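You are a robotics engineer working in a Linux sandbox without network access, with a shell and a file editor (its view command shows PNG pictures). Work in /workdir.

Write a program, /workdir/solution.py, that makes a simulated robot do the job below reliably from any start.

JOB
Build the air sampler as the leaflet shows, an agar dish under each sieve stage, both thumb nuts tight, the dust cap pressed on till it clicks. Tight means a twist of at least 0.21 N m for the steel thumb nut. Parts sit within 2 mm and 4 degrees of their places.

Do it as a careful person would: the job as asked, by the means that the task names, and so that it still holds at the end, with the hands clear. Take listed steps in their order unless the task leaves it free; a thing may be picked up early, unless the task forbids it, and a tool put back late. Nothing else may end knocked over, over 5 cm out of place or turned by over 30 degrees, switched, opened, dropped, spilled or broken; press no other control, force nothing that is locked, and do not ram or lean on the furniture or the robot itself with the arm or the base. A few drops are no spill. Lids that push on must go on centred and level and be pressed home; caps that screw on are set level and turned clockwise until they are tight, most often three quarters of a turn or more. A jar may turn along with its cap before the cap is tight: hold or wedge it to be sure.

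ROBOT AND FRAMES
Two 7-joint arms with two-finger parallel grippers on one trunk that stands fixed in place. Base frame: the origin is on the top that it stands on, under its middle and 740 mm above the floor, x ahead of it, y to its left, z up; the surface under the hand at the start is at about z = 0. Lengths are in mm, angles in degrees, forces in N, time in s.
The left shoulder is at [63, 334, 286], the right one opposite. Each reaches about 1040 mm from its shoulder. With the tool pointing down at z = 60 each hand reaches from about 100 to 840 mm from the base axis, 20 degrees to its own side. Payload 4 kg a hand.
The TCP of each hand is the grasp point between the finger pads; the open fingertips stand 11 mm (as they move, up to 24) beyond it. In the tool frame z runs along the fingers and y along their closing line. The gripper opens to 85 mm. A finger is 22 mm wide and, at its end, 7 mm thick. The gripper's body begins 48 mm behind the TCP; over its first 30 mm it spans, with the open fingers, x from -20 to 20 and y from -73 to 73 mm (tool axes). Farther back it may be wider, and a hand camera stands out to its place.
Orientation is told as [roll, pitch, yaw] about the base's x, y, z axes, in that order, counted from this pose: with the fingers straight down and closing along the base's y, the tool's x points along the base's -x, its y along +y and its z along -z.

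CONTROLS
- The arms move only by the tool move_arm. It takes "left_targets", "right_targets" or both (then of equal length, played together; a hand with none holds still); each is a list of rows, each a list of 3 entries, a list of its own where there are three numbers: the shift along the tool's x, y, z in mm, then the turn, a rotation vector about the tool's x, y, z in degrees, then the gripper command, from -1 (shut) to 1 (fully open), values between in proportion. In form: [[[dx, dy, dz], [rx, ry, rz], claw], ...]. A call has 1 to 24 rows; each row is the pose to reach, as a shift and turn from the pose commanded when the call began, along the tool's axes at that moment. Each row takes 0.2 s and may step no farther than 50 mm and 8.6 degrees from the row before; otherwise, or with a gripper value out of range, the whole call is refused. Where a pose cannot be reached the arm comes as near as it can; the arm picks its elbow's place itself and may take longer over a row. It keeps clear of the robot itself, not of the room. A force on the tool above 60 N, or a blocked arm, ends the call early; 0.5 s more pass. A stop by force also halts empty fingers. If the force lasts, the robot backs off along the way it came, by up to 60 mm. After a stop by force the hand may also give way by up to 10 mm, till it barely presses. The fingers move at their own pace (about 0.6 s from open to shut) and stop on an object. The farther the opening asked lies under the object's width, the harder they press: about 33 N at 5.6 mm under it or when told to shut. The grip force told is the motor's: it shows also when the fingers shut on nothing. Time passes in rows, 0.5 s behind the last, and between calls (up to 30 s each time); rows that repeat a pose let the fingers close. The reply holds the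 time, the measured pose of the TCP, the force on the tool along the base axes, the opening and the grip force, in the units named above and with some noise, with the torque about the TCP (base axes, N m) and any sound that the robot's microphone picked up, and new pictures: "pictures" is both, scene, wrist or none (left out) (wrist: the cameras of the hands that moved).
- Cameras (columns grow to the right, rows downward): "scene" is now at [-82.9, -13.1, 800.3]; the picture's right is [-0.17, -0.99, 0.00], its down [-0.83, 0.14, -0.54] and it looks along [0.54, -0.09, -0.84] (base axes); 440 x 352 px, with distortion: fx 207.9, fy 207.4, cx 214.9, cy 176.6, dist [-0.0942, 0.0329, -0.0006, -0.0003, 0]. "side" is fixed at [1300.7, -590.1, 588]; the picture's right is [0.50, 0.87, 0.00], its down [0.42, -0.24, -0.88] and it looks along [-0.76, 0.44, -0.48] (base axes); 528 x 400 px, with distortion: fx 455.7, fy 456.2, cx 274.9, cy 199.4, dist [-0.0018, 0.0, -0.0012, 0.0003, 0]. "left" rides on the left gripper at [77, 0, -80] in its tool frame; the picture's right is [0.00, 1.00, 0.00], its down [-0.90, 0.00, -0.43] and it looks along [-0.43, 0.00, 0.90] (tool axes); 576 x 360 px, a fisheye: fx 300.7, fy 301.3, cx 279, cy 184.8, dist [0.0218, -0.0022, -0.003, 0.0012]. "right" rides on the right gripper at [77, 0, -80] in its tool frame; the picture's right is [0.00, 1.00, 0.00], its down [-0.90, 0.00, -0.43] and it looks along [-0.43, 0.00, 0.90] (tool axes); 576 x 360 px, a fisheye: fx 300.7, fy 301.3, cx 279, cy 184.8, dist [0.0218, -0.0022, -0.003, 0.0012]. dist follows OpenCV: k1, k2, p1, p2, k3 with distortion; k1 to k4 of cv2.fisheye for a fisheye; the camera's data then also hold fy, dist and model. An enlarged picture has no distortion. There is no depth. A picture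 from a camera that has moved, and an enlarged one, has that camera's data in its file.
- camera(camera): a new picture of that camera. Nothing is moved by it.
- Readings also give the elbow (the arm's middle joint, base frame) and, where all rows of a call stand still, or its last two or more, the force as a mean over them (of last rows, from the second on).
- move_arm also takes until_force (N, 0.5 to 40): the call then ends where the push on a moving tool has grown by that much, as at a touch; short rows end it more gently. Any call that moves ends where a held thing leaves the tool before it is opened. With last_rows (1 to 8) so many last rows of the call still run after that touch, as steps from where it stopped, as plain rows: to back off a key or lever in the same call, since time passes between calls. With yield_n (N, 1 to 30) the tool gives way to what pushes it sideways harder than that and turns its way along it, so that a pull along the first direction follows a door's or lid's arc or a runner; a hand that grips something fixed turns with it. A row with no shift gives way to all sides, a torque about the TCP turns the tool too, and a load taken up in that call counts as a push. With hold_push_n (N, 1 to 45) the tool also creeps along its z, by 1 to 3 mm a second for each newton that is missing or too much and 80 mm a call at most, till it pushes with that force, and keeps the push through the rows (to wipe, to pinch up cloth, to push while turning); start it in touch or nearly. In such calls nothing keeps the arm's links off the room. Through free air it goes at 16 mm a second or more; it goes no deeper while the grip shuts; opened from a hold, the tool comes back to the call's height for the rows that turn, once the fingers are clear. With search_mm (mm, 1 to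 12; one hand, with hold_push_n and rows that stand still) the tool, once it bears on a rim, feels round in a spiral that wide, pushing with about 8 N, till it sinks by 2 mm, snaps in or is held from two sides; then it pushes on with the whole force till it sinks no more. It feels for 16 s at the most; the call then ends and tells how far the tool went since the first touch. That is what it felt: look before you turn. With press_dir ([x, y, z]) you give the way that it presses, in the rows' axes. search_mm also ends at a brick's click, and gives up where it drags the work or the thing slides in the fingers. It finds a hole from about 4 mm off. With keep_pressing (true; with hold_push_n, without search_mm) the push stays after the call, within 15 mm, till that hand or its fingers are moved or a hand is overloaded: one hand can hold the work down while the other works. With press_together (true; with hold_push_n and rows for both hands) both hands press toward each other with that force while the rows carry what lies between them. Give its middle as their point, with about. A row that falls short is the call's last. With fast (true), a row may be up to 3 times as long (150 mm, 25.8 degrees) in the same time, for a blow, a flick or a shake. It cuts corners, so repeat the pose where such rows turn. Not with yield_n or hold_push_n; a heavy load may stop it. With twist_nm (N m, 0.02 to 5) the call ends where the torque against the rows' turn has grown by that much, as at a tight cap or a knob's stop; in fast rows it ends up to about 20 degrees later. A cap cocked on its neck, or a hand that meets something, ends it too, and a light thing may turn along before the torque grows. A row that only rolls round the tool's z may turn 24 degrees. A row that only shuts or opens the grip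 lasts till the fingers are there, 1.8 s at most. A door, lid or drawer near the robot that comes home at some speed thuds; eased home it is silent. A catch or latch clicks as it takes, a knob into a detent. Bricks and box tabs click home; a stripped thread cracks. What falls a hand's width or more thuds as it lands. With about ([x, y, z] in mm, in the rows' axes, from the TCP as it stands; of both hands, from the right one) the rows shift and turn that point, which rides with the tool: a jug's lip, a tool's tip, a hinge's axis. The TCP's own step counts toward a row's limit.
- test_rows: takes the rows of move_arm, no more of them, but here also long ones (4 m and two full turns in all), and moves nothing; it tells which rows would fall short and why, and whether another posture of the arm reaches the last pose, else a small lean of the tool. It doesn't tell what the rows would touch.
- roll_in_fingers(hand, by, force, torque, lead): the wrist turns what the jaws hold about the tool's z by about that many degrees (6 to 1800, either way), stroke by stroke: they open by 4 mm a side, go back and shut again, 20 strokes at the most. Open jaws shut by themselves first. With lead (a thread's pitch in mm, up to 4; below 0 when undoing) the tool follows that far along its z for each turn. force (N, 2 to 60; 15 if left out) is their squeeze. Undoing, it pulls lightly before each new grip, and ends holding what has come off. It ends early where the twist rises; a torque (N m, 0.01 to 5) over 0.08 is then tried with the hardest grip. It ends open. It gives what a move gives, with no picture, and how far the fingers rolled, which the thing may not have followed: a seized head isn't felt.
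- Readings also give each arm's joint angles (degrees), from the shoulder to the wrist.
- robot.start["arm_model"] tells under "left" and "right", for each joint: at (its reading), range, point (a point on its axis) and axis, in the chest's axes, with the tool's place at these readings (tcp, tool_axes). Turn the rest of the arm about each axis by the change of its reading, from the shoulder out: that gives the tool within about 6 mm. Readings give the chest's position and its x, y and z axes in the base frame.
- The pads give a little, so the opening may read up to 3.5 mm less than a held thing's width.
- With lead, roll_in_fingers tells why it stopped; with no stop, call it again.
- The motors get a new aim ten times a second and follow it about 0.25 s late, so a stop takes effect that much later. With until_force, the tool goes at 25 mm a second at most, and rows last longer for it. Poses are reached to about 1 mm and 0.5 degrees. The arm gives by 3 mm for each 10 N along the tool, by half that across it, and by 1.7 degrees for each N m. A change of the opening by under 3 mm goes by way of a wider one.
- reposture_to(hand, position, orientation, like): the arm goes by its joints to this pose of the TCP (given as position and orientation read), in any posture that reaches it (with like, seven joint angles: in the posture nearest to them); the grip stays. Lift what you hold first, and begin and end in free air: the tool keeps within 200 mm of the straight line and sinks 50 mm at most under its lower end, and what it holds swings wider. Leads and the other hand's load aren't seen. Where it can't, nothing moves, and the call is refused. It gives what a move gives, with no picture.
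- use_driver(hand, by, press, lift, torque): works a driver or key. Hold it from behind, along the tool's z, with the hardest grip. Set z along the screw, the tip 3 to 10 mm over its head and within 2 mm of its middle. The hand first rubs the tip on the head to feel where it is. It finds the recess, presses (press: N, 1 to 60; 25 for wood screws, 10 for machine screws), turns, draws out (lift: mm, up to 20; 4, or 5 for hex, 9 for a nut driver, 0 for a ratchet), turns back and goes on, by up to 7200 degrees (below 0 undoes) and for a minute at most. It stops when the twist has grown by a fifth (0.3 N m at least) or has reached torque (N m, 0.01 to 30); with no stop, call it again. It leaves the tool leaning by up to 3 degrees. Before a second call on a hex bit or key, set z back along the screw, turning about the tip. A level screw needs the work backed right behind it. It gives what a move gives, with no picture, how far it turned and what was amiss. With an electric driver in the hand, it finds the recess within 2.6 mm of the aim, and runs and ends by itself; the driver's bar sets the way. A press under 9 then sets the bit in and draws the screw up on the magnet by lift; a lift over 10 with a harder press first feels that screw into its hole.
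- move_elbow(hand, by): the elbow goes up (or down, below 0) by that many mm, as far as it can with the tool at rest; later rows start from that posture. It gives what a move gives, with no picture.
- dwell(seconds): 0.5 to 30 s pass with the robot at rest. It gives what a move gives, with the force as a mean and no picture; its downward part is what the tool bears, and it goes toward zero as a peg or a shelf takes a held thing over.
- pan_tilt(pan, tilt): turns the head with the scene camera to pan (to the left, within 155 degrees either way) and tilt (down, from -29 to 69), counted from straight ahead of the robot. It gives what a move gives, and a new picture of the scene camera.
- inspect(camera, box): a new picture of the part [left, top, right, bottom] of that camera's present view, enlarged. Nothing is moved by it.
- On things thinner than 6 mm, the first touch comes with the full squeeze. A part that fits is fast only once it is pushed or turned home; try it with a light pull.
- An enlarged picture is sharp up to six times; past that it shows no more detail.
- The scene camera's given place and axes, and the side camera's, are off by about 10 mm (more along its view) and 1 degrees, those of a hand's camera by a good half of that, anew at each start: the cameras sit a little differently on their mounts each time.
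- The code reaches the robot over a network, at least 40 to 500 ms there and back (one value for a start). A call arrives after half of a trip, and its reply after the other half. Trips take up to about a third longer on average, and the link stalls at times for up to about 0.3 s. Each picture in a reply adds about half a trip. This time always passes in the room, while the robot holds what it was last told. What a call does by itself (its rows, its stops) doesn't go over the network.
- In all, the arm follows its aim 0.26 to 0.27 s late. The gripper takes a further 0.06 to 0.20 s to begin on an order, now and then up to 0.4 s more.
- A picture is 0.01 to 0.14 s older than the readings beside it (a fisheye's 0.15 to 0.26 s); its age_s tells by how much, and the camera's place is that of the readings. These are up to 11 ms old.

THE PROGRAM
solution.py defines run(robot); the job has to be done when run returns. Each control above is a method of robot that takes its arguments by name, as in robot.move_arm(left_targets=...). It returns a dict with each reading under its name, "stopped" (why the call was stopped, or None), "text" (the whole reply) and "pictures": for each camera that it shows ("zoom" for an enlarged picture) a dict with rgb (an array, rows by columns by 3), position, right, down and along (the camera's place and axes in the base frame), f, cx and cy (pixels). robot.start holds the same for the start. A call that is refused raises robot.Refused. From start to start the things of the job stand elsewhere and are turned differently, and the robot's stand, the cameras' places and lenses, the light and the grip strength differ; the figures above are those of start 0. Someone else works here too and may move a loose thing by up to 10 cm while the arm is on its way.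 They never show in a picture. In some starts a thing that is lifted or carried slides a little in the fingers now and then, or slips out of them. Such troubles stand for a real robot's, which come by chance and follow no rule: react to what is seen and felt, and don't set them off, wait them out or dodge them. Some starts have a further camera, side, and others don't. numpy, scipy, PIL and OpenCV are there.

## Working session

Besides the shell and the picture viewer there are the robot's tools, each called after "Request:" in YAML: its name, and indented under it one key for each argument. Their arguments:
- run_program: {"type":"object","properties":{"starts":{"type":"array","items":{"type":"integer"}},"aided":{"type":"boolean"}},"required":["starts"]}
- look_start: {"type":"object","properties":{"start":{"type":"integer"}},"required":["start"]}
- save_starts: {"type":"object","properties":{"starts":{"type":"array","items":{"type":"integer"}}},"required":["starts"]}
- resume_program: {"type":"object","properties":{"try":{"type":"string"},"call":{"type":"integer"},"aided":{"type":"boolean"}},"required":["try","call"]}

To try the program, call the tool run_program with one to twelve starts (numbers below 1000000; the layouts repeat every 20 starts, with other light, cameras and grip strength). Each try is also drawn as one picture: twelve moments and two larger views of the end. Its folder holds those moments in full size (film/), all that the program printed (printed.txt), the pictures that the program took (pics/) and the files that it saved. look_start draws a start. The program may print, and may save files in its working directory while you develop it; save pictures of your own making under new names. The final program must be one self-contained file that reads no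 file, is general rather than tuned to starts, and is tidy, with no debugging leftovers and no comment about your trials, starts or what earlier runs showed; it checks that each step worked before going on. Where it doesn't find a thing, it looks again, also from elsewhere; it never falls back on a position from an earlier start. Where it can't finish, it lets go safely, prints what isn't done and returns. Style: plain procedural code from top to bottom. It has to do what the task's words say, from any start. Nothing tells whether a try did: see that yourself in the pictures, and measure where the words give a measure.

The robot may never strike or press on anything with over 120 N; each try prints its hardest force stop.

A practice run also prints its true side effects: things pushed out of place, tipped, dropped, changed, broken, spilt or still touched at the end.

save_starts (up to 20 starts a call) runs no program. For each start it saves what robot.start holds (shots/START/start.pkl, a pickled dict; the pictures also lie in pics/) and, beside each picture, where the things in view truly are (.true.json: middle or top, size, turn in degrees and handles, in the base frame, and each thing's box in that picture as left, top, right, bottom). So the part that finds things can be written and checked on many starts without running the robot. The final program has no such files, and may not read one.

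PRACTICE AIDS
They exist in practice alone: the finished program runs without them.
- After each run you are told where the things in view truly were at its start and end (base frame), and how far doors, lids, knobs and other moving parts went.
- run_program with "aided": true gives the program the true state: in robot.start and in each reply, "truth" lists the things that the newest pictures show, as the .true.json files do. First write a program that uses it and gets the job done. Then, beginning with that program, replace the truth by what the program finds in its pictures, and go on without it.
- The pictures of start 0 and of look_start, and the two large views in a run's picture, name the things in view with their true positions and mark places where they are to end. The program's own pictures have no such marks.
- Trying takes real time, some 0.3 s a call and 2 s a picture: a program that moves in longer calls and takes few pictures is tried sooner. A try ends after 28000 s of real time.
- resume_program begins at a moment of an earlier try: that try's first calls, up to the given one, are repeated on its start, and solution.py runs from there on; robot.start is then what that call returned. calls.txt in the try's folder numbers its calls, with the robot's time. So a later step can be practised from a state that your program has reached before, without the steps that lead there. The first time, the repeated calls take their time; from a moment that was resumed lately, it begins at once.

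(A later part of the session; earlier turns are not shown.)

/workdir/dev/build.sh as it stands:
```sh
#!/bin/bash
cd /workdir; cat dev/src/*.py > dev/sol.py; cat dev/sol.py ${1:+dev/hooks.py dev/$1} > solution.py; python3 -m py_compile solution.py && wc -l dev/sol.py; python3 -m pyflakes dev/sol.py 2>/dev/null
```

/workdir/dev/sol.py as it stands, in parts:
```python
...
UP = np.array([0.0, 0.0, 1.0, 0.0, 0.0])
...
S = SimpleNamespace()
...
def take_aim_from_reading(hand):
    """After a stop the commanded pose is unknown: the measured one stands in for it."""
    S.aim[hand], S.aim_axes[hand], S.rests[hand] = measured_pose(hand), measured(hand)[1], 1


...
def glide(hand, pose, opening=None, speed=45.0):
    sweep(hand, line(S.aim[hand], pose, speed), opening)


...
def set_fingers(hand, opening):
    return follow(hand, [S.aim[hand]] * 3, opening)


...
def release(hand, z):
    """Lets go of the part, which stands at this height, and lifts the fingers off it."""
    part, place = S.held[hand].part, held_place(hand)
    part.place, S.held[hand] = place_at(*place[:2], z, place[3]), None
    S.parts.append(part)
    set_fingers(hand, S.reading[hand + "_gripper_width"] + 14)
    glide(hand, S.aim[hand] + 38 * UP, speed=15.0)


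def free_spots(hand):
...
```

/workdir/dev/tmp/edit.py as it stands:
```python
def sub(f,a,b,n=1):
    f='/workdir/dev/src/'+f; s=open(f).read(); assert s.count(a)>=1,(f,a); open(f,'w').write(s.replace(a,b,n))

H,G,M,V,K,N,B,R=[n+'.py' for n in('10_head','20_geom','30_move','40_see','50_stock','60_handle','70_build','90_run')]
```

```bash
cd /workdir/dev; cat tmp/calls.py; python3 tmp/calls.py 042_start213 233 241 j | cut -c1-260; echo; python3 tmp/calls.py 042_start233 520 528 j | cut -c1-260
```

```text
import pickle,sys,numpy as np
np.set_printoptions(suppress=True,linewidth=220,precision=1)
C=pickle.load(open(f'/workdir/runs/{sys.argv[1]}/calls.pkl','rb'))
a,b=int(sys.argv[2]),int(sys.argv[3])
for n,k,arg,o in C:
    if a<=n<=b and k!='inspect':
        h=arg.get('hand') or ('left' if 'left_targets' in arg else 'right')
        rows=arg.get(h+'_targets')
        print(n,k[:5],h[0],(len(rows),np.array(rows[-1][0]),np.array(rows[-1][1]),round(rows[-1][2],2)) if rows else '',{x[:6]:y for x,y in arg.items() if 'targets' not in x and x!='hand'} or '',(o['stopped'] or '')[:30],o[h+'_position'],o[h+'_orientation'],'F',o[h+'_contact_force'],o[h+'_gripper_width'],*( [o[h+'_joint angles']] if len(sys.argv)>4 else []))
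233 move_ r (14, array([-145.9, -209.6,   48.2]), array([  8.8,  -0. , -63.2]), -1.0)   [225.9, 25.5, 43.4] [-0.1, 7.9, -114.9] F [1.0, 0.8, -1.0] 53.7 [46.9, 35.7, -24.4, 123.6, 43.8, 20.5, -42.0]
234 move_ r (14, array([-3.1, -0.1, 24.1]), array([-0.,  0.,  0.]), -1.0) {'until_': 3.0} stopped in row 11 (right hand) [225.9, 25.9, 26.1] [-0.1, 7.8, -114.9] F [0.7, -0.4, -0.1] 53.7 [49.9, 37.7, -20.3, 124.2, 46.3, 17.0, -44.4]
235 move_ r (3, array([0., 0., 0.]), array([-0.1,  0. , -0. ]), 0.59)   [225.9, 26.0, 26.0] [-0.1, 7.8, -114.9] F [0.2, -0.1, -0.4] 68.0 [49.9, 37.7, -20.3, 124.1, 46.3, 17.0, -44.4]
236 move_ r (5, array([  5.2,  -0. , -37.6]), array([0., 0., 0.]), 0.59)   [226.2, 26.0, 63.9] [-0.1, 7.9, -114.9] F [-0.1, 1.0, -0.4] 68.0 [43.8, 33.4, -28.5, 122.7, 40.3, 24.3, -38.6]
237 move_ r (14, array([ 114.7,   21.9, -343.6]), array([-0.4, -0.2,  2.7]), 0.59)   [273.2, 77.6, 418.9] [0.1, 7.7, -117.7] F [-0.4, 0.2, -0.3] 68.0 [30.8, 20.7, -49.8, 68.2, 17.8, 90.4, -14.1]
238 move_ r  {'by': 11.386445175942072}  [273.5, 77.7, 418.9] [0.1, 7.6, -117.7] F [0.2, -0.2, 0.4] 68.0 [38.5, 17.9, -35.9, 68.4, 11.9, 89.3, -9.4]
239 move_ r (14, array([-335.8,  415.8,  -44.9]), array([-6.6, -4.3, 73.4]), 0.59)   [487.0, -413.6, 422.9] [-0.1, 2.8, 168.8] F [0.2, 0.0, -0.3] 68.0 [-14.6, 15.1, -4.8, 67.7, 1.2, 94.5, -1.0]
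240 move_ r (13, array([-207.5,  180.4,   -9.5]), array([-0.9, -2.5, 38.7]), 0.59)   [245.7, -545.2, 419.9] [0.2, 0.1, 129.8] F [-0.2, 0.1, 0.5] 68.0 [-37.7, -4.4, 10.3, 89.9, 1.0, 94.3, -2.1]
241 move_ r (6, array([ 5.8,  3.9, -0.1]), array([ 0.2, -0.1, -0.2]), 0.59)   [246.0, -556.7, 421.5] [-0.2, 0.0, 130.2] F [-0.3, -0.9, 0.3] 68.0 [-38.5, -3.1, 11.7, 88.5, 0.4, 94.6, 0.4]

520 move_ l (3, array([0.1, 0.9, 8.4]), array([-0.,  0., -0.]), -1.0)   [185.4, -149.5, 217.0] [0.0, -0.3, 90.0] F [0.4, -0.4, -0.7] 33.9 [71.8, 29.9, -5.5, 83.5, 3.0, 66.9, 12.3]
521 move_ l (24, array([ 0.1,  0.1, 34.2]), array([-0. ,  0.1, -0. ]), -1.0) {'until_': np.float64(9.0)} stopped in row 20 (left hand): [185.8, -149.9, 194.8] [0.1, 0.1, 90.0] F [-0.1, 0.1, -1.3] 33.9 [71.5, 31.1, -5.7, 86.0, 3.2, 63.0, 12.2]
522 move_ l (4, array([0., 0., 0.]), array([0.1, 0. , 0. ]), -1.0) {'hold_p': np.float64(9.0), 'search': 4.0}  [184.2, -150.7, 188.5] [-0.4, 0.3, 89.9] F [10.5, 3.2, 5.4] 33.9 [71.2, 31.4, -6.9, 86.9, 4.5, 61.6, 10.8]
523 move_ l (2, array([ 0. , -0. , -1.6]), array([-0.4,  0. , -0. ]), -1.0)   [184.3, -150.7, 188.5] [-0.2, 0.3, 89.9] F [10.3, 1.8, 3.3] 33.9 [71.0, 31.4, -7.0, 86.8, 4.2, 61.7, 11.1]
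524 move_ l (2, array([ 0., -0., -1.]), array([-0.2,  0. , -0. ]), -1.0)   [184.4, -150.7, 188.4] [0.1, 0.3, 90.0] F [11.7, 1.4, 0.6] 33.9 [70.8, 31.5, -7.1, 86.8, 4.0, 61.7, 11.3]
525 move_ l (3, array([0., 0., 0.]), array([0.1, 0. , 0. ]), 0.13)   [177.0, -151.0, 187.3] [0.5, 0.3, 90.0] F [2.4, -0.7, -1.2] 48.8 [71.2, 31.5, -7.4, 87.0, 3.8, 61.5, 10.8]
526 move_ l (5, array([  0.2,   0. , -38. ]), array([0., 0., 0.]), 0.13)   [176.5, -151.7, 225.4] [0.5, 0.3, 89.9] F [0.7, -0.4, 0.3] 48.8 [70.9, 29.3, -7.8, 83.1, 3.5, 67.6, 11.0]
527 move_ l (13, array([ -77.1, -164.2,   81.7]), array([  0.6,  -0.1, -50.1]), 1.0)   [338.4, -73.8, 140.9] [0.2, -0.2, 139.9] F [-0.3, 0.1, 0.0] 85.0 [59.0, 34.1, 6.1, 91.8, -4.5, 54.6, -11.2]
```

```bash
cd /workdir/dev/tmp; python3 - <<'E'
from edit import *
sub(N,'''    set_fingers(hand, S.reading[hand + "_gripper_width"] + 14)
    glide(hand, S.aim[hand] + 38 * UP, speed=15.0)
''','''    set_fingers(hand, S.reading[hand + "_gripper_width"] + 14)
    take_aim_from_reading(hand)
    glide(hand, S.aim[hand] + 38 * UP, speed=15.0)
''')
E
cd /workdir; dev/build.sh; cmp dev/sol.py solution.py && echo clean; cp solution.py dev/tmp/clean_2.py; md5sum solution.py; grep -n "open(\|pickle\|truth\|imwrite" solution.py; cat dev/ev2.sh
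```

```text
2069 dev/sol.py
clean
4d1cc05a7e66acd01c9bffea6ada5ded  solution.py
272:def outer_side_open(hand):
278:    swing = SIDE[hand] * (50.0 if outer_side_open(hand) else -14.0)
288:        if not outer_side_open(other):
589:    rows, drift = (20, 110.0) if outer_side_open(hand) else (4, 35.0)
1413:    for shift, hand in sorted(rounds, key=lambda turn: not outer_side_open(turn[1])):
1552:        return awkward + (0 if hand == S.builder else 10 if outer_side_open(hand) else 200)
2034:                    + 300 * (not outer_side_open(hand)))
#!/bin/bash
for d in "$@"; do echo "== $(basename $d)"; grep -E "^[a-zA-Z]|TIGHTEN|TIP|CRAMPED" $d/printed.txt | grep -v "^cpu" | sed -E 's/ +/ /g; s/.*TIGHTEN ([0-9.]+).*/T\1/' | cut -c1-150 | tr '\n' ';' | fold -w 400; echo; done
```

Request:
run_program:
  starts: [240,241,242,243,244,245,246,247,248,249,250,251]
  aided: false

```text
start 240: the program ran to its end; ended at 1283 s after 587 calls; force stops 0; side effects: none; picture: runs/043_start240/film.png
truly, at the start (base frame, mm): agar dish middle [376.0, -269.0, 7.0], turned 4.0 degrees; blue sieve stage middle [382.0, -169.0, 13.0], turned 137.0 degrees; agar dish middle [818.0, -157.0, 7.0], turned -12.0 degrees; green sieve stage middle [285.0, -156.0, 13.0], turned 27.0 degrees; agar dish middle [704.0, -190.0, 7.0], turned -173.0 degrees; yellow sieve stage middle [236.0, -319.0, 13.0], turned 104.0 degrees; agar dish middle [933.0, -51.0, 7.0], turned -35.0 degrees; orange sieve stage middle [117.0, -169.0, 13.0], turned -142.0 degrees; agar dish middle [728.0, -389.0, 7.0], turned -9.0 degrees; red sieve stage middle [552.0, -79.0, 13.0], turned -76.0 degrees; inlet cone middle [542.0, -282.0, 28.0], turned -34.0 degrees; black yoke middle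 [811.0, 42.0, 5.0], turned -85.0 degrees; steel thumb nut middle [714.0, -127.0, 8.0], turned -48.0 degrees; steel thumb nut middle [848.0, -316.0, 8.0], turned -48.0 degrees; white dust cap middle [736.0, -277.0, 8.0], turned -37.0 degrees; sampler leaflet middle [405.0, 120.0, 133.0], turned 13.0 degrees
truly, at the end (base frame, mm): agar dish middle [550.0, -186.0, 37.0], turned 6.0 degrees; blue sieve stage middle [550.0, -186.0, 43.0], turned 138.0 degrees; agar dish middle [550.0, -184.0, 79.0], turned 9.0 degrees; green sieve stage middle [550.0, -185.0, 64.0], turned 28.0 degrees; agar dish middle [550.0, -186.0, 58.0], turned -165.0 degrees; yellow sieve stage middle [550.0, -185.0, 85.0], turned 129.0 degrees; agar dish middle [550.0, -186.0, 121.0], turned -175.0 degrees; orange sieve stage middle [549.0, -186.0, 106.0], turned 174.0 degrees; agar dish middle [551.0, -185.0, 100.0], turned 41.0 degrees; red sieve stage middle [550.0, -185.0, 127.0], turned -126.0 degrees; inlet cone middle [550.0, -185.0, 163.0], turned -34.0 degrees; black yoke middle [551.0, -184.0, 171.0], turned 180.0 degrees; steel thumb nut middle [615.0, -185.0, 183.0], turned 26.0 degrees; steel thumb nut middle [485.0, -185.0, 183.0], turned 52.0 degrees; white dust cap middle [550.0, -185.0, 187.0], turned 4.0 degrees; sampler leaflet middle [405.0, 120.0, 133.0], turned 13.0 degrees
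the dish is not where it was
nut 1 is tight: it bears 0.35 N m
nut 2 is tight: it bears 0.39 N m
nut 1 is tight: it bears 0.36 N m
the cap has clicked

start 241: the program ran to its end; ended at 2170 s after 838 calls; force stops 0; side effects: none; picture: runs/043_start241/film.png
truly, at the start (base frame, mm): agar dish middle [363.0, 75.0, 7.0], turned -43.0 degrees; blue sieve stage middle [320.0, -4.0, 13.0], turned -147.0 degrees; agar dish middle [267.0, 181.0, 7.0], turned 97.0 degrees; green sieve stage middle [56.0, 211.0, 13.0], turned 31.0 degrees; agar dish middle [225.0, 380.0, 7.0], turned 91.0 degrees; yellow sieve stage middle [237.0, -330.0, 13.0], turned -53.0 degrees; agar dish middle [208.0, 479.0, 7.0], turned 54.0 degrees; orange sieve stage middle [343.0, -232.0, 13.0], turned -94.0 degrees; agar dish middle [365.0, 401.0, 7.0], turned 85.0 degrees; red sieve stage middle [157.0, -238.0, 13.0], turned -29.0 degrees; inlet cone middle [299.0, 373.0, 28.0], turned -180.0 degrees; black yoke middle [127.0, -89.0, 5.0], turned 152.0 degrees; steel thumb nut middle [106.0, 96.0, 8.0], turned 73.0 degrees; steel thumb nut middle [284.0, 79.0, 8.0], turned -21.0 degrees; white dust cap middle [139.0, 206.0, 8.0], turned -135.0 degrees
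truly, at the end (base frame, mm): agar dish middle [186.0, 51.0, 58.0], turned -43.0 degrees; blue sieve stage middle [185.0, 51.0, 43.0], turned -139.0 degrees; agar dish middle [185.0, 50.0, 37.0], turned 78.0 degrees; green sieve stage middle [185.0, 50.0, 64.0], turned 27.0 degrees; agar dish middle [186.0, 51.0, 79.0], turned 2.0 degrees; yellow sieve stage middle [185.0, 50.0, 85.0], turned -34.0 degrees; agar dish middle [186.0, 49.0, 121.0], turned -48.0 degrees; orange sieve stage middle [185.0, 50.0, 106.0], turned 41.0 degrees; agar dish middle [186.0, 50.0, 100.0], turned 24.0 degrees; red sieve stage middle [185.0, 50.0, 127.0], turned -79.0 degrees; inlet cone middle [185.0, 50.0, 163.0], turned 157.0 degrees; black yoke middle [184.0, 49.0, 171.0], turned -90.0 degrees; steel thumb nut middle [185.0, 115.0, 183.0], turned 48.0 degrees; steel thumb nut middle [185.0, -15.0, 183.0], turned 109.0 degrees; white dust cap middle [185.0, 50.0, 187.0], turned -49.0 degrees
the blue has slipped out of the fingers
the green has slipped out of the fingers
the left hand fell short of its goal
the orange has slipped out of the fingers
the left hand fell short of its goal
the cone has slipped out of the fingers
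nut 1 is tight: it bears 0.37 N m
nut 2 is tight: it bears 0.35 N m
nut 1 is tight: it bears 0.37 N m
the cap has clicked

start 242: the program ran to its end; ended at 1311 s after 569 calls; force stops 0; side effects: none; picture: runs/043_start242/film.png
truly, at the start (base frame, mm): agar dish middle [577.0, -356.0, 7.0], turned -169.0 degrees; blue sieve stage middle [297.0, -212.0, 13.0], turned -157.0 degrees; agar dish middle [991.0, -329.0, 7.0], turned 67.0 degrees; green sieve stage middle [450.0, -315.0, 13.0], turned 81.0 degrees; agar dish middle [524.0, -276.0, 7.0], turned 162.0 degrees; yellow sieve stage middle [176.0, -348.0, 13.0], turned 31.0 degrees; agar dish middle [663.0, -90.0, 7.0], turned -171.0 degrees; orange sieve stage middle [175.0, -112.0, 13.0], turned -167.0 degrees; agar dish middle [845.0, -359.0, 7.0], turned 159.0 degrees; red sieve stage middle [521.0, -108.0, 13.0], turned -118.0 degrees; inlet cone middle [695.0, -193.0, 28.0], turned -114.0 degrees; black yoke middle [866.0, 5.0, 5.0], turned -177.0 degrees; steel thumb nut middle [790.0, -255.0, 8.0], turned -59.0 degrees; steel thumb nut middle [648.0, -354.0, 8.0], turned 134.0 degrees; white dust cap middle [699.0, -358.0, 8.0], turned 24.0 degrees; sampler leaflet middle [521.0, 155.0, 133.0], turned -14.0 degrees
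truly, at the end (base frame, mm): agar dish middle [550.0, -186.0, 79.0], turned -129.0 degrees; blue sieve stage middle [550.0, -185.0, 43.0], turned -147.0 degrees; agar dish middle [551.0, -186.0, 121.0], turned -163.0 degrees; green sieve stage middle [550.0, -185.0, 64.0], turned 120.0 degrees; agar dish middle [550.0, -186.0, 37.0], turned -59.0 degrees; yellow sieve stage middle [551.0, -185.0, 85.0], turned 78.0 degrees; agar dish middle [550.0, -185.0, 58.0], turned -161.0 degrees; orange sieve stage middle [550.0, -185.0, 106.0], turned 74.0 degrees; agar dish middle [551.0, -185.0, 100.0], turned -161.0 degrees; red sieve stage middle [550.0, -185.0, 127.0], turned -158.0 degrees; inlet cone middle [550.0, -185.0, 163.0], turned -103.0 degrees; black yoke middle [549.0, -185.0, 171.0], turned 0.0 degrees; steel thumb nut middle [485.0, -185.0, 183.0], turned 32.0 degrees; steel thumb nut middle [615.0, -185.0, 183.0], turned -133.0 degrees; white dust cap middle [550.0, -185.0, 187.0], turned 64.0 degrees; sampler leaflet middle [521.0, 155.0, 133.0], turned -14.0 degrees
the dish needs another grasp
nut 1 is tight: it bears 0.35 N m
nut 2 is tight: it bears 0.35 N m
nut 1 is tight: it bears 0.38 N m
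the cap has clicked

start 243: the program ran to its end; ended at 1831 s after 888 calls; force stops 0; side effects: none; picture: runs/043_start243/film.png
truly, at the start (base frame, mm): agar dish middle [824.0, -187.0, 7.0], turned 24.0 degrees; blue sieve stage middle [200.0, -340.0, 13.0], turned 53.0 degrees; agar dish middle [677.0, -181.0, 7.0], turned 120.0 degrees; green sieve stage middle [162.0, -215.0, 13.0], turned 43.0 degrees; agar dish middle [744.0, -277.0, 7.0], turned -95.0 degrees; yellow sieve stage middle [307.0, -148.0, 13.0], turned -115.0 degrees; agar dish middle [493.0, -372.0, 7.0], turned 116.0 degrees; orange sieve stage middle [581.0, -336.0, 13.0], turned 141.0 degrees; agar dish middle [899.0, -217.0, 7.0], turned -63.0 degrees; red sieve stage middle [260.0, -19.0, 13.0], turned -57.0 degrees; inlet cone middle [418.0, -29.0, 28.0], turned -98.0 degrees; black yoke middle [885.0, -324.0, 5.0], turned -177.0 degrees; steel thumb nut middle [690.0, -323.0, 8.0], turned -36.0 degrees; steel thumb nut middle [438.0, -117.0, 8.0], turned 171.0 degrees; white dust cap middle [660.0, -56.0, 8.0], turned 77.0 degrees; sampler leaflet middle [471.0, 168.0, 133.0], turned 11.0 degrees
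truly, at the end (base frame, mm): agar dish middle [450.0, -185.0, 79.0], turned 54.0 degrees; blue sieve stage middle [450.0, -185.0, 43.0], turned 90.0 degrees; agar dish middle [451.0, -186.0, 121.0], turned 143.0 degrees; green sieve stage middle [449.0, -185.0, 64.0], turned 33.0 degrees; agar dish middle [450.0, -185.0, 58.0], turned -55.0 degrees; yellow sieve stage middle [450.0, -185.0, 85.0], turned 138.0 degrees; agar dish middle [449.0, -185.0, 37.0], turned 165.0 degrees; orange sieve stage middle [450.0, -185.0, 106.0], turned -178.0 degrees; agar dish middle [450.0, -185.0, 100.0], turned -36.0 degrees; red sieve stage middle [451.0, -185.0, 127.0], turned -57.0 degrees; inlet cone middle [450.0, -185.0, 163.0], turned -97.0 degrees; black yoke middle [451.0, -185.0, 171.0], turned 180.0 degrees; steel thumb nut middle [385.0, -185.0, 183.0], turned 66.0 degrees; steel thumb nut middle [515.0, -185.0, 183.0], turned 167.0 degrees; white dust cap middle [450.0, -185.0, 187.0], turned 114.0 degrees; sampler leaflet middle [471.0, 168.0, 133.0], turned 11.0 degrees
the dish has slipped out of the fingers
nut 1 is tight: it bears 0.28 N m
nut 2 is tight: it bears 0.28 N m
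nut 1 is tight: it bears 0.28 N m
the cap has clicked

start 244: the program ran to its end; ended at 1596 s after 871 calls; force stops 0; side effects: none; picture: runs/043_start244/film.png
truly, at the start (base frame, mm): agar dish middle [419.0, -261.0, 7.0], turned -68.0 degrees; blue sieve stage middle [258.0, -186.0, 13.0], turned -102.0 degrees; agar dish middle [738.0, -103.0, 7.0], turned 138.0 degrees; green sieve stage middle [130.0, -177.0, 13.0], turned -76.0 degrees; agar dish middle [869.0, -300.0, 7.0], turned -40.0 degrees; yellow sieve stage middle [365.0, -168.0, 13.0], turned 162.0 degrees; agar dish middle [428.0, -360.0, 7.0], turned -71.0 degrees; orange sieve stage middle [338.0, -310.0, 13.0], turned 148.0 degrees; agar dish middle [836.0, -146.0, 7.0], turned 148.0 degrees; red sieve stage middle [175.0, -89.0, 13.0], turned -103.0 degrees; inlet cone middle [905.0, -142.0, 28.0], turned -87.0 degrees; black yoke middle [711.0, -266.0, 5.0], turned -97.0 degrees; steel thumb nut middle [595.0, -350.0, 8.0], turned 9.0 degrees; steel thumb nut middle [792.0, -33.0, 8.0], turned 151.0 degrees; white dust cap middle [694.0, 88.0, 8.0], turned -172.0 degrees; sampler leaflet middle [403.0, 157.0, 133.0], turned 12.0 degrees
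truly, at the end (base frame, mm): agar dish middle [550.0, -186.0, 37.0], turned -27.0 degrees; blue sieve stage middle [550.0, -185.0, 43.0], turned 163.0 degrees; agar dish middle [550.0, -186.0, 58.0], turned 157.0 degrees; green sieve stage middle [549.0, -185.0, 64.0], turned -106.0 degrees; agar dish middle [550.0, -185.0, 121.0], turned 5.0 degrees; yellow sieve stage middle [550.0, -185.0, 85.0], turned 172.0 degrees; agar dish middle [550.0, -185.0, 79.0], turned -31.0 degrees; orange sieve stage middle [550.0, -185.0, 106.0], turned -172.0 degrees; agar dish middle [550.0, -185.0, 100.0], turned 179.0 degrees; red sieve stage middle [550.0, -185.0, 127.0], turned -126.0 degrees; inlet cone middle [550.0, -185.0, 163.0], turned -56.0 degrees; black yoke middle [550.0, -186.0, 171.0], turned -180.0 degrees; steel thumb nut middle [615.0, -185.0, 183.0], turned 100.0 degrees; steel thumb nut middle [485.0, -185.0, 183.0], turned -136.0 degrees; white dust cap middle [550.0, -185.0, 187.0], turned -143.0 degrees; sampler leaflet middle [403.0, 157.0, 133.0], turned 12.0 degrees
nut 1 is tight: it bears 0.31 N m
nut 2 is tight: it bears 0.32 N m
nut 1 is tight: it bears 0.36 N m
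the cap has clicked

start 245: the program ran to its end; ended at 846 s after 396 calls; force stops 0; side effects: none; picture: runs/043_start245/film.png
truly, at the start (base frame, mm): agar dish middle [533.0, -283.0, 7.0], turned 10.0 degrees; blue sieve stage middle [90.0, -93.0, 13.0], turned -136.0 degrees; agar dish middle [280.0, -260.0, 7.0], turned -165.0 degrees; green sieve stage middle [202.0, -158.0, 13.0], turned -150.0 degrees; agar dish middle [404.0, -99.0, 7.0], turned 119.0 degrees; yellow sieve stage middle [-83.0, -121.0, 13.0], turned -2.0 degrees; agar dish middle [435.0, -259.0, 7.0], turned -104.0 degrees; orange sieve stage middle [150.0, -259.0, 13.0], turned 120.0 degrees; agar dish middle [607.0, -261.0, 7.0], turned 112.0 degrees; red sieve stage middle [195.0, -50.0, 13.0], turned -40.0 degrees; inlet cone middle [483.0, -24.0, 28.0], turned 156.0 degrees; black yoke middle [335.0, -20.0, 5.0], turned 13.0 degrees; steel thumb nut middle [400.0, -359.0, 8.0], turned -160.0 degrees; steel thumb nut middle [470.0, -168.0, 8.0], turned 158.0 degrees; white dust cap middle [682.0, -310.0, 8.0], turned -6.0 degrees; sampler leaflet middle [320.0, 138.0, 133.0], turned 3.0 degrees
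truly, at the end (base frame, mm): agar dish middle [350.0, -184.0, 79.0], turned 41.0 degrees; blue sieve stage middle [350.0, -185.0, 43.0], turned -60.0 degrees; agar dish middle [280.0, -260.0, 7.0], turned -163.0 degrees; green sieve stage middle [350.0, -184.0, 64.0], turned 63.0 degrees; agar dish middle [350.0, -185.0, 37.0], turned 70.0 degrees; yellow sieve stage middle [350.0, -184.0, 85.0], turned 158.0 degrees; agar dish middle [350.0, -185.0, 58.0], turned 16.0 degrees; orange sieve stage middle [150.0, -259.0, 13.0], turned 120.0 degrees; agar dish middle [244.0, -94.0, 7.0], turned 84.0 degrees; red sieve stage middle [194.0, -50.0, 13.0], turned -40.0 degrees; inlet cone middle [483.0, -24.0, 28.0], turned 156.0 degrees; black yoke middle [335.0, -20.0, 5.0], turned 13.0 degrees; steel thumb nut middle [400.0, -359.0, 8.0], turned -160.0 degrees; steel thumb nut middle [470.0, -168.0, 8.0], turned 158.0 degrees; white dust cap middle [682.0, -310.0, 8.0], turned -6.0 degrees; sampler leaflet middle [320.0, 138.0, 133.0], turned 3.0 degrees
the dish has slipped out of the fingers
the yellow needs another grasp
the yellow has slipped out of the fingers
the dish has slipped out of the fingers
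the fingers closed to 0 mm on the dish
the fingers closed to 0 mm on the dish
the fingers closed to 0 mm on the dish
the fingers closed to 0 mm on the dish
the fingers closed to 0 mm on the dish
the fingers closed to 0 mm on the dish
the fingers closed to 0 mm on the dish
Not done (too many setbacks): fit the dish, fit the orange, fit the dish, fit the red, fit the cone, move what the yoke would hem in, fit the yoke, fit the nut, fit the nut, tighten nut 1, tighten nut 2, tighten nut 1, fit the cap, press the cap till it clicks

start 246: the program ran to its end; ended at 1266 s after 538 calls; force stops 0; side effects: none; picture: runs/043_start246/film.png
truly, at the start (base frame, mm): agar dish middle [836.0, -241.0, 7.0], turned 124.0 degrees; blue sieve stage middle [418.0, -281.0, 13.0], turned -85.0 degrees; agar dish middle [651.0, -235.0, 7.0], turned -101.0 degrees; green sieve stage middle [419.0, -41.0, 13.0], turned 110.0 degrees; agar dish middle [495.0, -340.0, 7.0], turned 108.0 degrees; yellow sieve stage middle [143.0, -173.0, 13.0], turned -75.0 degrees; agar dish middle [414.0, -380.0, 7.0], turned 1.0 degrees; orange sieve stage middle [300.0, -360.0, 13.0], turned -80.0 degrees; agar dish middle [812.0, -83.0, 7.0], turned -108.0 degrees; red sieve stage middle [302.0, -164.0, 13.0], turned -71.0 degrees; inlet cone middle [594.0, -25.0, 28.0], turned -112.0 degrees; black yoke middle [722.0, -4.0, 5.0], turned -116.0 degrees; steel thumb nut middle [714.0, -364.0, 8.0], turned -131.0 degrees; steel thumb nut middle [554.0, -274.0, 8.0], turned -57.0 degrees; white dust cap middle [556.0, -106.0, 8.0], turned -99.0 degrees; sampler leaflet middle [422.0, 207.0, 133.0], turned -15.0 degrees
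truly, at the end (base frame, mm): agar dish middle [450.0, -185.0, 121.0], turned 152.0 degrees; blue sieve stage middle [450.0, -185.0, 43.0], turned 55.0 degrees; agar dish middle [450.0, -184.0, 79.0], turned -71.0 degrees; green sieve stage middle [450.0, -185.0, 64.0], turned 110.0 degrees; agar dish middle [451.0, -185.0, 37.0], turned 148.0 degrees; yellow sieve stage middle [450.0, -185.0, 85.0], turned -99.0 degrees; agar dish middle [450.0, -185.0, 58.0], turned 51.0 degrees; orange sieve stage middle [450.0, -185.0, 106.0], turned 68.0 degrees; agar dish middle [450.0, -185.0, 100.0], turned -90.0 degrees; red sieve stage middle [450.0, -185.0, 127.0], turned 169.0 degrees; inlet cone middle [450.0, -185.0, 163.0], turned -102.0 degrees; black yoke middle [450.0, -185.0, 171.0], turned -180.0 degrees; steel thumb nut middle [385.0, -185.0, 183.0], turned -30.0 degrees; steel thumb nut middle [515.0, -185.0, 183.0], turned 76.0 degrees; white dust cap middle [450.0, -185.0, 187.0], turned -99.0 degrees; sampler leaflet middle [422.0, 207.0, 133.0], turned -15.0 degrees
nut 1 is tight: it bears 0.43 N m
nut 2 is tight: it bears 0.38 N m
nut 1 is tight: it bears 0.52 N m
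the cap has clicked

start 247: the program ran to its end; ended at 2139 s after 1004 calls; force stops 0; side effects: none; picture: runs/043_start247/film.png
truly, at the start (base frame, mm): agar dish middle [383.0, -64.0, 7.0], turned 138.0 degrees; blue sieve stage middle [247.0, -342.0, 13.0], turned -104.0 degrees; agar dish middle [316.0, -39.0, 7.0], turned -110.0 degrees; green sieve stage middle [355.0, -294.0, 13.0], turned -34.0 degrees; agar dish middle [267.0, 249.0, 7.0], turned 67.0 degrees; yellow sieve stage middle [258.0, -114.0, 13.0], turned 105.0 degrees; agar dish middle [260.0, 142.0, 7.0], turned 151.0 degrees; orange sieve stage middle [84.0, -136.0, 13.0], turned -3.0 degrees; agar dish middle [144.0, 518.0, 7.0], turned -166.0 degrees; red sieve stage middle [158.0, -232.0, 13.0], turned -5.0 degrees; inlet cone middle [365.0, 414.0, 28.0], turned -163.0 degrees; black yoke middle [59.0, 151.0, 5.0], turned -142.0 degrees; steel thumb nut middle [280.0, 438.0, 8.0], turned 153.0 degrees; steel thumb nut middle [172.0, 266.0, 8.0], turned 128.0 degrees; white dust cap middle [367.0, 149.0, 8.0], turned -128.0 degrees
truly, at the end (base frame, mm): agar dish middle [186.0, 50.0, 100.0], turned 149.0 degrees; blue sieve stage middle [184.0, 50.0, 43.0], turned -43.0 degrees; agar dish middle [185.0, 51.0, 58.0], turned -80.0 degrees; green sieve stage middle [185.0, 50.0, 64.0], turned 7.0 degrees; agar dish middle [185.0, 50.0, 79.0], turned 40.0 degrees; yellow sieve stage middle [185.0, 50.0, 85.0], turned 105.0 degrees; agar dish middle [185.0, 50.0, 37.0], turned -179.0 degrees; orange sieve stage middle [185.0, 50.0, 106.0], turned 17.0 degrees; agar dish middle [185.0, 50.0, 121.0], turned -156.0 degrees; red sieve stage middle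 [185.0, 50.0, 127.0], turned -60.0 degrees; inlet cone middle [185.0, 50.0, 163.0], turned 125.0 degrees; black yoke middle [186.0, 49.0, 171.0], turned -90.0 degrees; steel thumb nut middle [185.0, 115.0, 183.0], turned -132.0 degrees; steel thumb nut middle [185.0, -15.0, 183.0], turned -98.0 degrees; white dust cap middle [185.0, 50.0, 187.0], turned -136.0 degrees
nut 1 is tight: it bears 0.31 N m
nut 2 is tight: it bears 0.31 N m
nut 1 is tight: it bears 0.32 N m
the cap has clicked

start 248: the program ran to its end; ended at 1428 s after 647 calls; force stops 0; side effects: none; picture: runs/043_start248/film.png
truly, at the start (base frame, mm): agar dish middle [625.0, -84.0, 7.0], turned -72.0 degrees; blue sieve stage middle [232.0, -371.0, 13.0], turned -178.0 degrees; agar dish middle [422.0, -378.0, 7.0], turned 177.0 degrees; green sieve stage middle [299.0, -170.0, 13.0], turned 180.0 degrees; agar dish middle [598.0, -230.0, 7.0], turned -149.0 degrees; yellow sieve stage middle [229.0, -256.0, 13.0], turned 147.0 degrees; agar dish middle [437.0, -288.0, 7.0], turned -169.0 degrees; orange sieve stage middle [352.0, -365.0, 13.0], turned -172.0 degrees; agar dish middle [788.0, -341.0, 7.0], turned -23.0 degrees; red sieve stage middle [203.0, -106.0, 13.0], turned 53.0 degrees; inlet cone middle [571.0, -315.0, 28.0], turned 12.0 degrees; black yoke middle [434.0, -39.0, 5.0], turned -147.0 degrees; steel thumb nut middle [776.0, -277.0, 8.0], turned 74.0 degrees; steel thumb nut middle [889.0, -110.0, 8.0], turned -27.0 degrees; white dust cap middle [687.0, -3.0, 8.0], turned 85.0 degrees; sampler leaflet middle [444.0, 200.0, 133.0], turned -8.0 degrees
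truly, at the end (base frame, mm): agar dish middle [450.0, -184.0, 100.0], turned -53.0 degrees; blue sieve stage middle [450.0, -185.0, 43.0], turned -132.0 degrees; agar dish middle [450.0, -185.0, 79.0], turned -130.0 degrees; green sieve stage middle [450.0, -185.0, 64.0], turned 39.0 degrees; agar dish middle [450.0, -185.0, 58.0], turned -138.0 degrees; yellow sieve stage middle [450.0, -184.0, 85.0], turned 173.0 degrees; agar dish middle [451.0, -184.0, 37.0], turned 162.0 degrees; orange sieve stage middle [450.0, -184.0, 106.0], turned -123.0 degrees; agar dish middle [450.0, -184.0, 121.0], turned 64.0 degrees; red sieve stage middle [450.0, -184.0, 127.0], turned 29.0 degrees; inlet cone middle [450.0, -184.0, 163.0], turned 52.0 degrees; black yoke middle [451.0, -185.0, 171.0], turned -180.0 degrees; steel thumb nut middle [515.0, -185.0, 183.0], turned 169.0 degrees; steel thumb nut middle [385.0, -185.0, 183.0], turned 49.0 degrees; white dust cap middle [450.0, -184.0, 187.0], turned 95.0 degrees; sampler leaflet middle [444.0, 200.0, 133.0], turned -8.0 degrees
nut 1 is tight: it bears 0.40 N m
nut 2 is tight: it bears 0.35 N m
nut 1 is tight: it bears 0.39 N m
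the cap has clicked

start 249: the program ran to its end; ended at 1434 s after 619 calls; force stops 0; side effects: none; picture: runs/043_start249/film.png
truly, at the start (base frame, mm): agar dish middle [665.0, -161.0, 7.0], turned 98.0 degrees; blue sieve stage middle [88.0, -197.0, 13.0], turned -100.0 degrees; agar dish middle [915.0, -323.0, 7.0], turned -160.0 degrees; green sieve stage middle [386.0, -186.0, 13.0], turned 43.0 degrees; agar dish middle [620.0, -290.0, 7.0], turned -54.0 degrees; yellow sieve stage middle [238.0, -131.0, 13.0], turned 101.0 degrees; agar dish middle [506.0, -330.0, 7.0], turned 171.0 degrees; orange sieve stage middle [642.0, -87.0, 13.0], turned -161.0 degrees; agar dish middle [504.0, -44.0, 7.0], turned 129.0 degrees; red sieve stage middle [224.0, -246.0, 13.0], turned -162.0 degrees; inlet cone middle [416.0, -300.0, 28.0], turned 147.0 degrees; black yoke middle [910.0, -197.0, 5.0], turned -173.0 degrees; steel thumb nut middle [501.0, -254.0, 8.0], turned -82.0 degrees; steel thumb nut middle [771.0, -355.0, 8.0], turned 79.0 degrees; white dust cap middle [735.0, -43.0, 8.0], turned 178.0 degrees; sampler leaflet middle [634.0, 154.0, 133.0], turned 0.0 degrees
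truly, at the end (base frame, mm): agar dish middle [549.0, -185.0, 37.0], turned 136.0 degrees; blue sieve stage middle [549.0, -185.0, 43.0], turned 156.0 degrees; agar dish middle [549.0, -185.0, 121.0], turned -62.0 degrees; green sieve stage middle [550.0, -186.0, 64.0], turned 32.0 degrees; agar dish middle [550.0, -186.0, 58.0], turned 47.0 degrees; yellow sieve stage middle [550.0, -186.0, 85.0], turned 91.0 degrees; agar dish middle [551.0, -186.0, 100.0], turned -108.0 degrees; orange sieve stage middle [550.0, -185.0, 106.0], turned -172.0 degrees; agar dish middle [550.0, -186.0, 79.0], turned 140.0 degrees; red sieve stage middle [549.0, -185.0, 127.0], turned -154.0 degrees; inlet cone middle [549.0, -186.0, 163.0], turned -174.0 degrees; black yoke middle [550.0, -185.0, 171.0], turned 180.0 degrees; steel thumb nut middle [615.0, -185.0, 183.0], turned 107.0 degrees; steel thumb nut middle [485.0, -185.0, 183.0], turned 177.0 degrees; white dust cap middle [549.0, -186.0, 187.0], turned -166.0 degrees
nut 1 is tight: it bears 0.41 N m
nut 2 is tight: it bears 0.38 N m
nut 1 is tight: it bears 0.35 N m
the cap has clicked

start 250: the program ran to its end; ended at 1772 s after 952 calls; force stops 0; side effects: none; picture: runs/043_start250/film.png
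truly, at the start (base frame, mm): agar dish middle [851.0, -303.0, 7.0], turned 121.0 degrees; blue sieve stage middle [244.0, -364.0, 13.0], turned -166.0 degrees; agar dish middle [470.0, -81.0, 7.0], turned 160.0 degrees; green sieve stage middle [435.0, 20.0, 13.0], turned 122.0 degrees; agar dish middle [594.0, -275.0, 7.0], turned -8.0 degrees; yellow sieve stage middle [125.0, -210.0, 13.0], turned 92.0 degrees; agar dish middle [841.0, -85.0, 7.0], turned -34.0 degrees; orange sieve stage middle [287.0, -259.0, 13.0], turned -104.0 degrees; agar dish middle [705.0, -288.0, 7.0], turned 113.0 degrees; red sieve stage middle [466.0, -335.0, 13.0], turned 83.0 degrees; inlet cone middle [335.0, -365.0, 28.0], turned 97.0 degrees; black yoke middle [700.0, -55.0, 5.0], turned -61.0 degrees; steel thumb nut middle [679.0, -371.0, 8.0], turned -41.0 degrees; steel thumb nut middle [537.0, 42.0, 8.0], turned 30.0 degrees; white dust cap middle [572.0, -144.0, 8.0], turned -124.0 degrees; sampler leaflet middle [465.0, 202.0, 133.0], turned 3.0 degrees
truly, at the end (base frame, mm): agar dish middle [450.0, -185.0, 121.0], turned 162.0 degrees; blue sieve stage middle [450.0, -185.0, 43.0], turned 21.0 degrees; agar dish middle [450.0, -185.0, 37.0], turned 140.0 degrees; green sieve stage middle [450.0, -185.0, 64.0], turned 121.0 degrees; agar dish middle [450.0, -184.0, 58.0], turned 22.0 degrees; yellow sieve stage middle [451.0, -185.0, 85.0], turned 39.0 degrees; agar dish middle [451.0, -185.0, 100.0], turned -15.0 degrees; orange sieve stage middle [450.0, -184.0, 106.0], turned 33.0 degrees; agar dish middle [451.0, -185.0, 79.0], turned 153.0 degrees; red sieve stage middle [450.0, -184.0, 127.0], turned 123.0 degrees; inlet cone middle [451.0, -185.0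, 163.0], turned 147.0 degrees; black yoke middle [450.0, -185.0, 171.0], turned 0.0 degrees; steel thumb nut middle [385.0, -185.0, 183.0], turned 145.0 degrees; steel thumb nut middle [515.0, -185.0, 183.0], turned 75.0 degrees; white dust cap middle [451.0, -185.0, 187.0], turned -82.0 degrees; sampler leaflet middle [465.0, 202.0, 133.0], turned 3.0 degrees
the nut has slipped out of the fingers
the nut has slipped out of the fingers
the nut needs another grasp
the nut needs another grasp
the nut has slipped out of the fingers
nut 1 is tight: it bears 0.32 N m
nut 2 is tight: it bears 0.29 N m
nut 1 is tight: it bears 0.28 N m
the cap has clicked

start 251: the program ran to its end; ended at 1400 s after 594 calls; force stops 0; side effects: none; picture: runs/043_start251/film.png
truly, at the start (base frame, mm): agar dish middle [771.0, -352.0, 7.0], turned -47.0 degrees; blue sieve stage middle [401.0, -324.0, 13.0], turned 132.0 degrees; agar dish middle [507.0, -306.0, 7.0], turned -20.0 degrees; green sieve stage middle [229.0, -256.0, 13.0], turned -7.0 degrees; agar dish middle [670.0, -183.0, 7.0], turned 24.0 degrees; yellow sieve stage middle [314.0, -156.0, 13.0], turned -5.0 degrees; agar dish middle [585.0, -86.0, 7.0], turned 153.0 degrees; orange sieve stage middle [496.0, -73.0, 13.0], turned -83.0 degrees; agar dish middle [986.0, -217.0, 7.0], turned 131.0 degrees; red sieve stage middle [318.0, -336.0, 13.0], turned 97.0 degrees; inlet cone middle [709.0, -270.0, 28.0], turned 138.0 degrees; black yoke middle [831.0, -93.0, 5.0], turned 95.0 degrees; steel thumb nut middle [568.0, -16.0, 8.0], turned -9.0 degrees; steel thumb nut middle [640.0, -371.0, 8.0], turned -156.0 degrees; white dust cap middle [650.0, -123.0, 8.0], turned 31.0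 degrees; sampler leaflet middle [422.0, 162.0, 133.0], turned -3.0 degrees
truly, at the end (base frame, mm): agar dish middle [500.0, -185.0, 100.0], turned -7.0 degrees; blue sieve stage middle [500.0, -185.0, 43.0], turned 172.0 degrees; agar dish middle [500.0, -185.0, 37.0], turned 20.0 degrees; green sieve stage middle [500.0, -185.0, 64.0], turned 15.0 degrees; agar dish middle [501.0, -185.0, 79.0], turned 104.0 degrees; yellow sieve stage middle [500.0, -185.0, 85.0], turned 5.0 degrees; agar dish middle [500.0, -185.0, 58.0], turned 133.0 degrees; orange sieve stage middle [500.0, -185.0, 106.0], turned -112.0 degrees; agar dish middle [501.0, -185.0, 121.0], turned -107.0 degrees; red sieve stage middle [500.0, -184.0, 127.0], turned 138.0 degrees; inlet cone middle [500.0, -185.0, 163.0], turned 168.0 degrees; black yoke middle [500.0, -185.0, 171.0], turned 0.0 degrees; steel thumb nut middle [565.0, -185.0, 183.0], turned 48.0 degrees; steel thumb nut middle [435.0, -185.0, 183.0], turned -56.0 degrees; white dust cap middle [500.0, -185.0, 187.0], turned 50.0 degrees; sampler leaflet middle [422.0, 162.0, 133.0], turned -3.0 degrees
the fingers closed to 0 mm on the yoke
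the right hand fell short of its goal
the fingers closed to 8 mm on the yoke
the yoke needs another grasp
nut 1 is tight: it bears 0.40 N m
nut 2 is tight: it bears 0.34 N m
nut 1 is tight: it bears 0.34 N m
the cap has clicked
```

View /workdir/runs/043_start245/film.png

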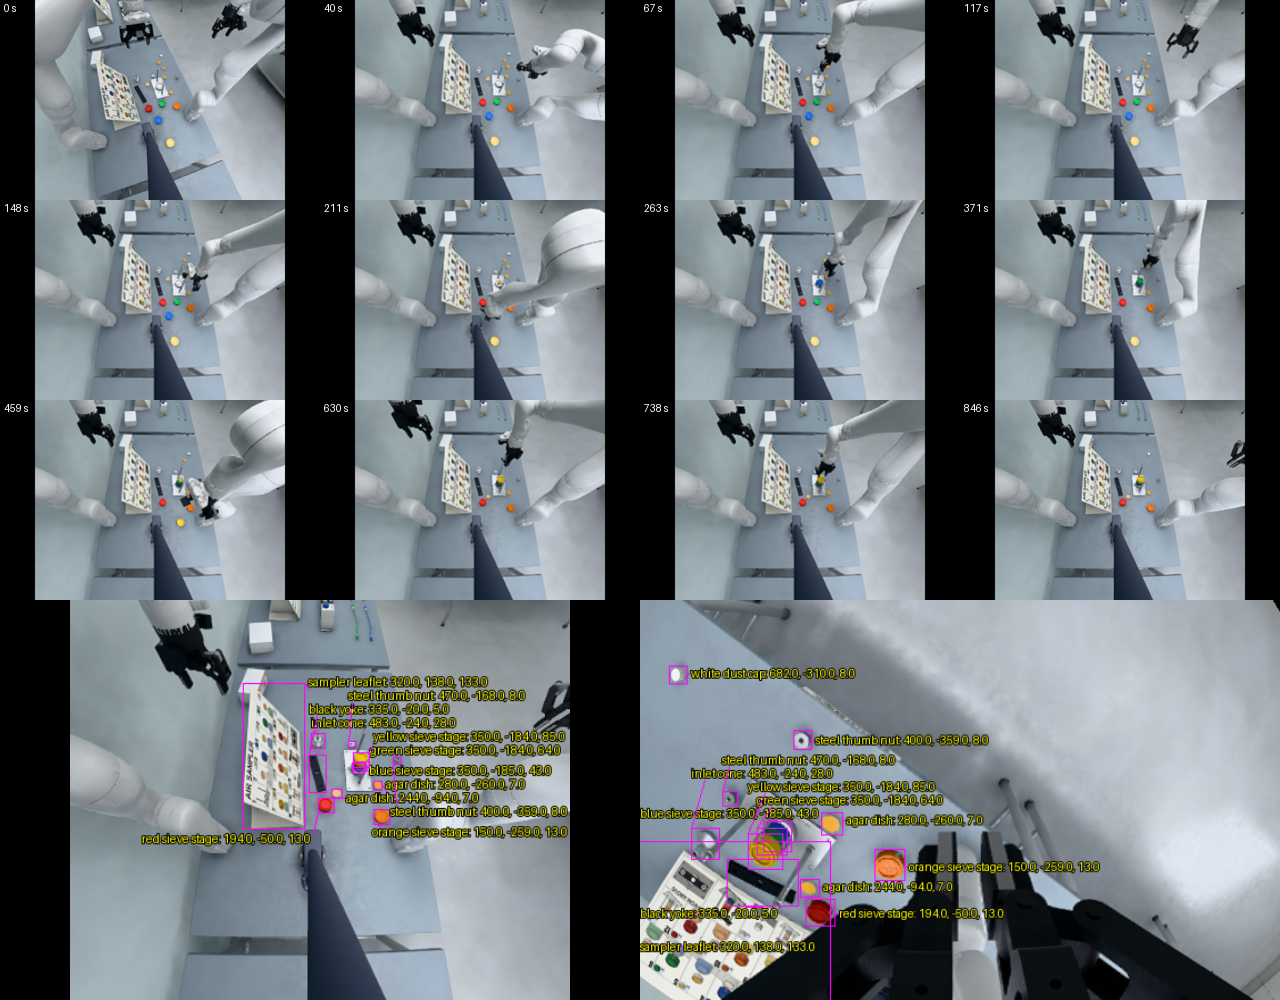

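```bash
cd /workdir; ls runs/043_start245 runs/043_start245/pics | tail -80 | tr '\n' ' '; echo; sed -n '270,345p' runs/043_start245/calls.txt | cut -c1-200
```

```text
219_zoom.json 219_zoom.png 226_zoom.json 226_zoom.png 228_zoom.json 228_zoom.png 240_zoom.json 240_zoom.png 246_zoom.json 246_zoom.png 249_zoom.json 249_zoom.png 251_zoom.json 251_zoom.png 266_zoom.json 266_zoom.png 268_zoom.json 268_zoom.png 281_zoom.json 281_zoom.png 283_zoom.json 283_zoom.png 294_zoom.json 294_zoom.png 297_zoom.json 297_zoom.png 303_zoom.json 303_zoom.png 311_zoom.json 311_zoom.png 313_zoom.json 313_zoom.png 315_zoom.json 315_zoom.png 329_zoom.json 329_zoom.png 332_zoom.json 332_zoom.png 334_zoom.json 334_zoom.png 336_zoom.json 336_zoom.png 338_zoom.json 338_zoom.png 350_zoom.json 350_zoom.png 352_zoom.json 352_zoom.png 354_zoom.json 354_zoom.png 367_zoom.json 367_zoom.png 369_zoom.json 369_zoom.png 371_zoom.json 371_zoom.png 382_zoom.json 382_zoom.png 385_zoom.json 385_zoom.png 387_zoom.json 387_zoom.png 398_zoom.json 398_zoom.png 400_zoom.json 400_zoom.png 402_zoom.json 402_zoom.png 414_zoom.json 414_zoom.png 416_zoom.json 416_zoom.png 418_zoom.json 418_zoom.png 429_zoom.json 429_zoom.png 431_zoom.json 431_zoom.png 434_zoom.json 434_zoom.png 
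270 609.9 s move_arm
271 610.1 s inspect
272 611.9 s move_arm
273 613.9 s move_arm
274 615.6 s move_arm
275 617.3 s move_arm
276 621.4 s move_arm
277 622.7 s move_arm
278 624.8 s move_arm
279 626.2 s move_arm
280 628.4 s move_arm
281 629.9 s move_arm
282 631.4 s move_arm
283 635.6 s move_arm
284 635.8 s inspect
285 639.1 s move_arm
286 642.2 s move_arm
287 642.4 s inspect
288 654.0 s move_arm
289 654.2 s inspect
290 656.2 s move_arm
291 656.4 s inspect
292 658.1 s move_arm
293 658.3 s inspect
294 661.8 s move_arm
295 663.7 s move_arm
296 665.4 s move_arm
297 666.8 s move_arm
298 668.9 s move_arm
299 670.4 s move_arm
300 672.5 s move_arm
301 676.3 s move_arm
302 677.9 s move_arm
303 680.1 s move_arm
304 680.3 s inspect
305 682.3 s move_arm
306 682.5 s inspect
307 684.1 s move_arm
308 684.3 s inspect
309 687.8 s move_arm
310 691.3 s move_arm
311 693.3 s move_arm
312 695.0 s move_arm
313 696.3 s move_arm
314 698.5 s move_arm
315 699.8 s move_arm
316 701.9 s move_arm
317 705.5 s move_arm
318 706.8 s move_arm
319 709.6 s move_arm
320 709.8 s inspect
321 712.0 s move_arm
322 712.2 s inspect
323 713.9 s move_arm
324 714.1 s inspect
325 717.6 s move_arm
326 719.5 s move_arm
327 721.3 s move_arm
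328 722.6 s move_arm
329 724.7 s move_arm
330 726.5 s move_arm
331 728.6 s move_arm
332 732.1 s move_arm
333 733.5 s move_arm
334 736.1 s move_arm
335 736.3 s inspect
336 738.4 s move_arm
337 738.6 s inspect
338 740.3 s move_arm
339 740.6 s inspect
340 744.0 s move_arm
341 746.0 s move_arm
342 747.7 s move_arm
343 749.1 s move_arm
344 751.2 s move_arm
345 752.5 s move_arm
```

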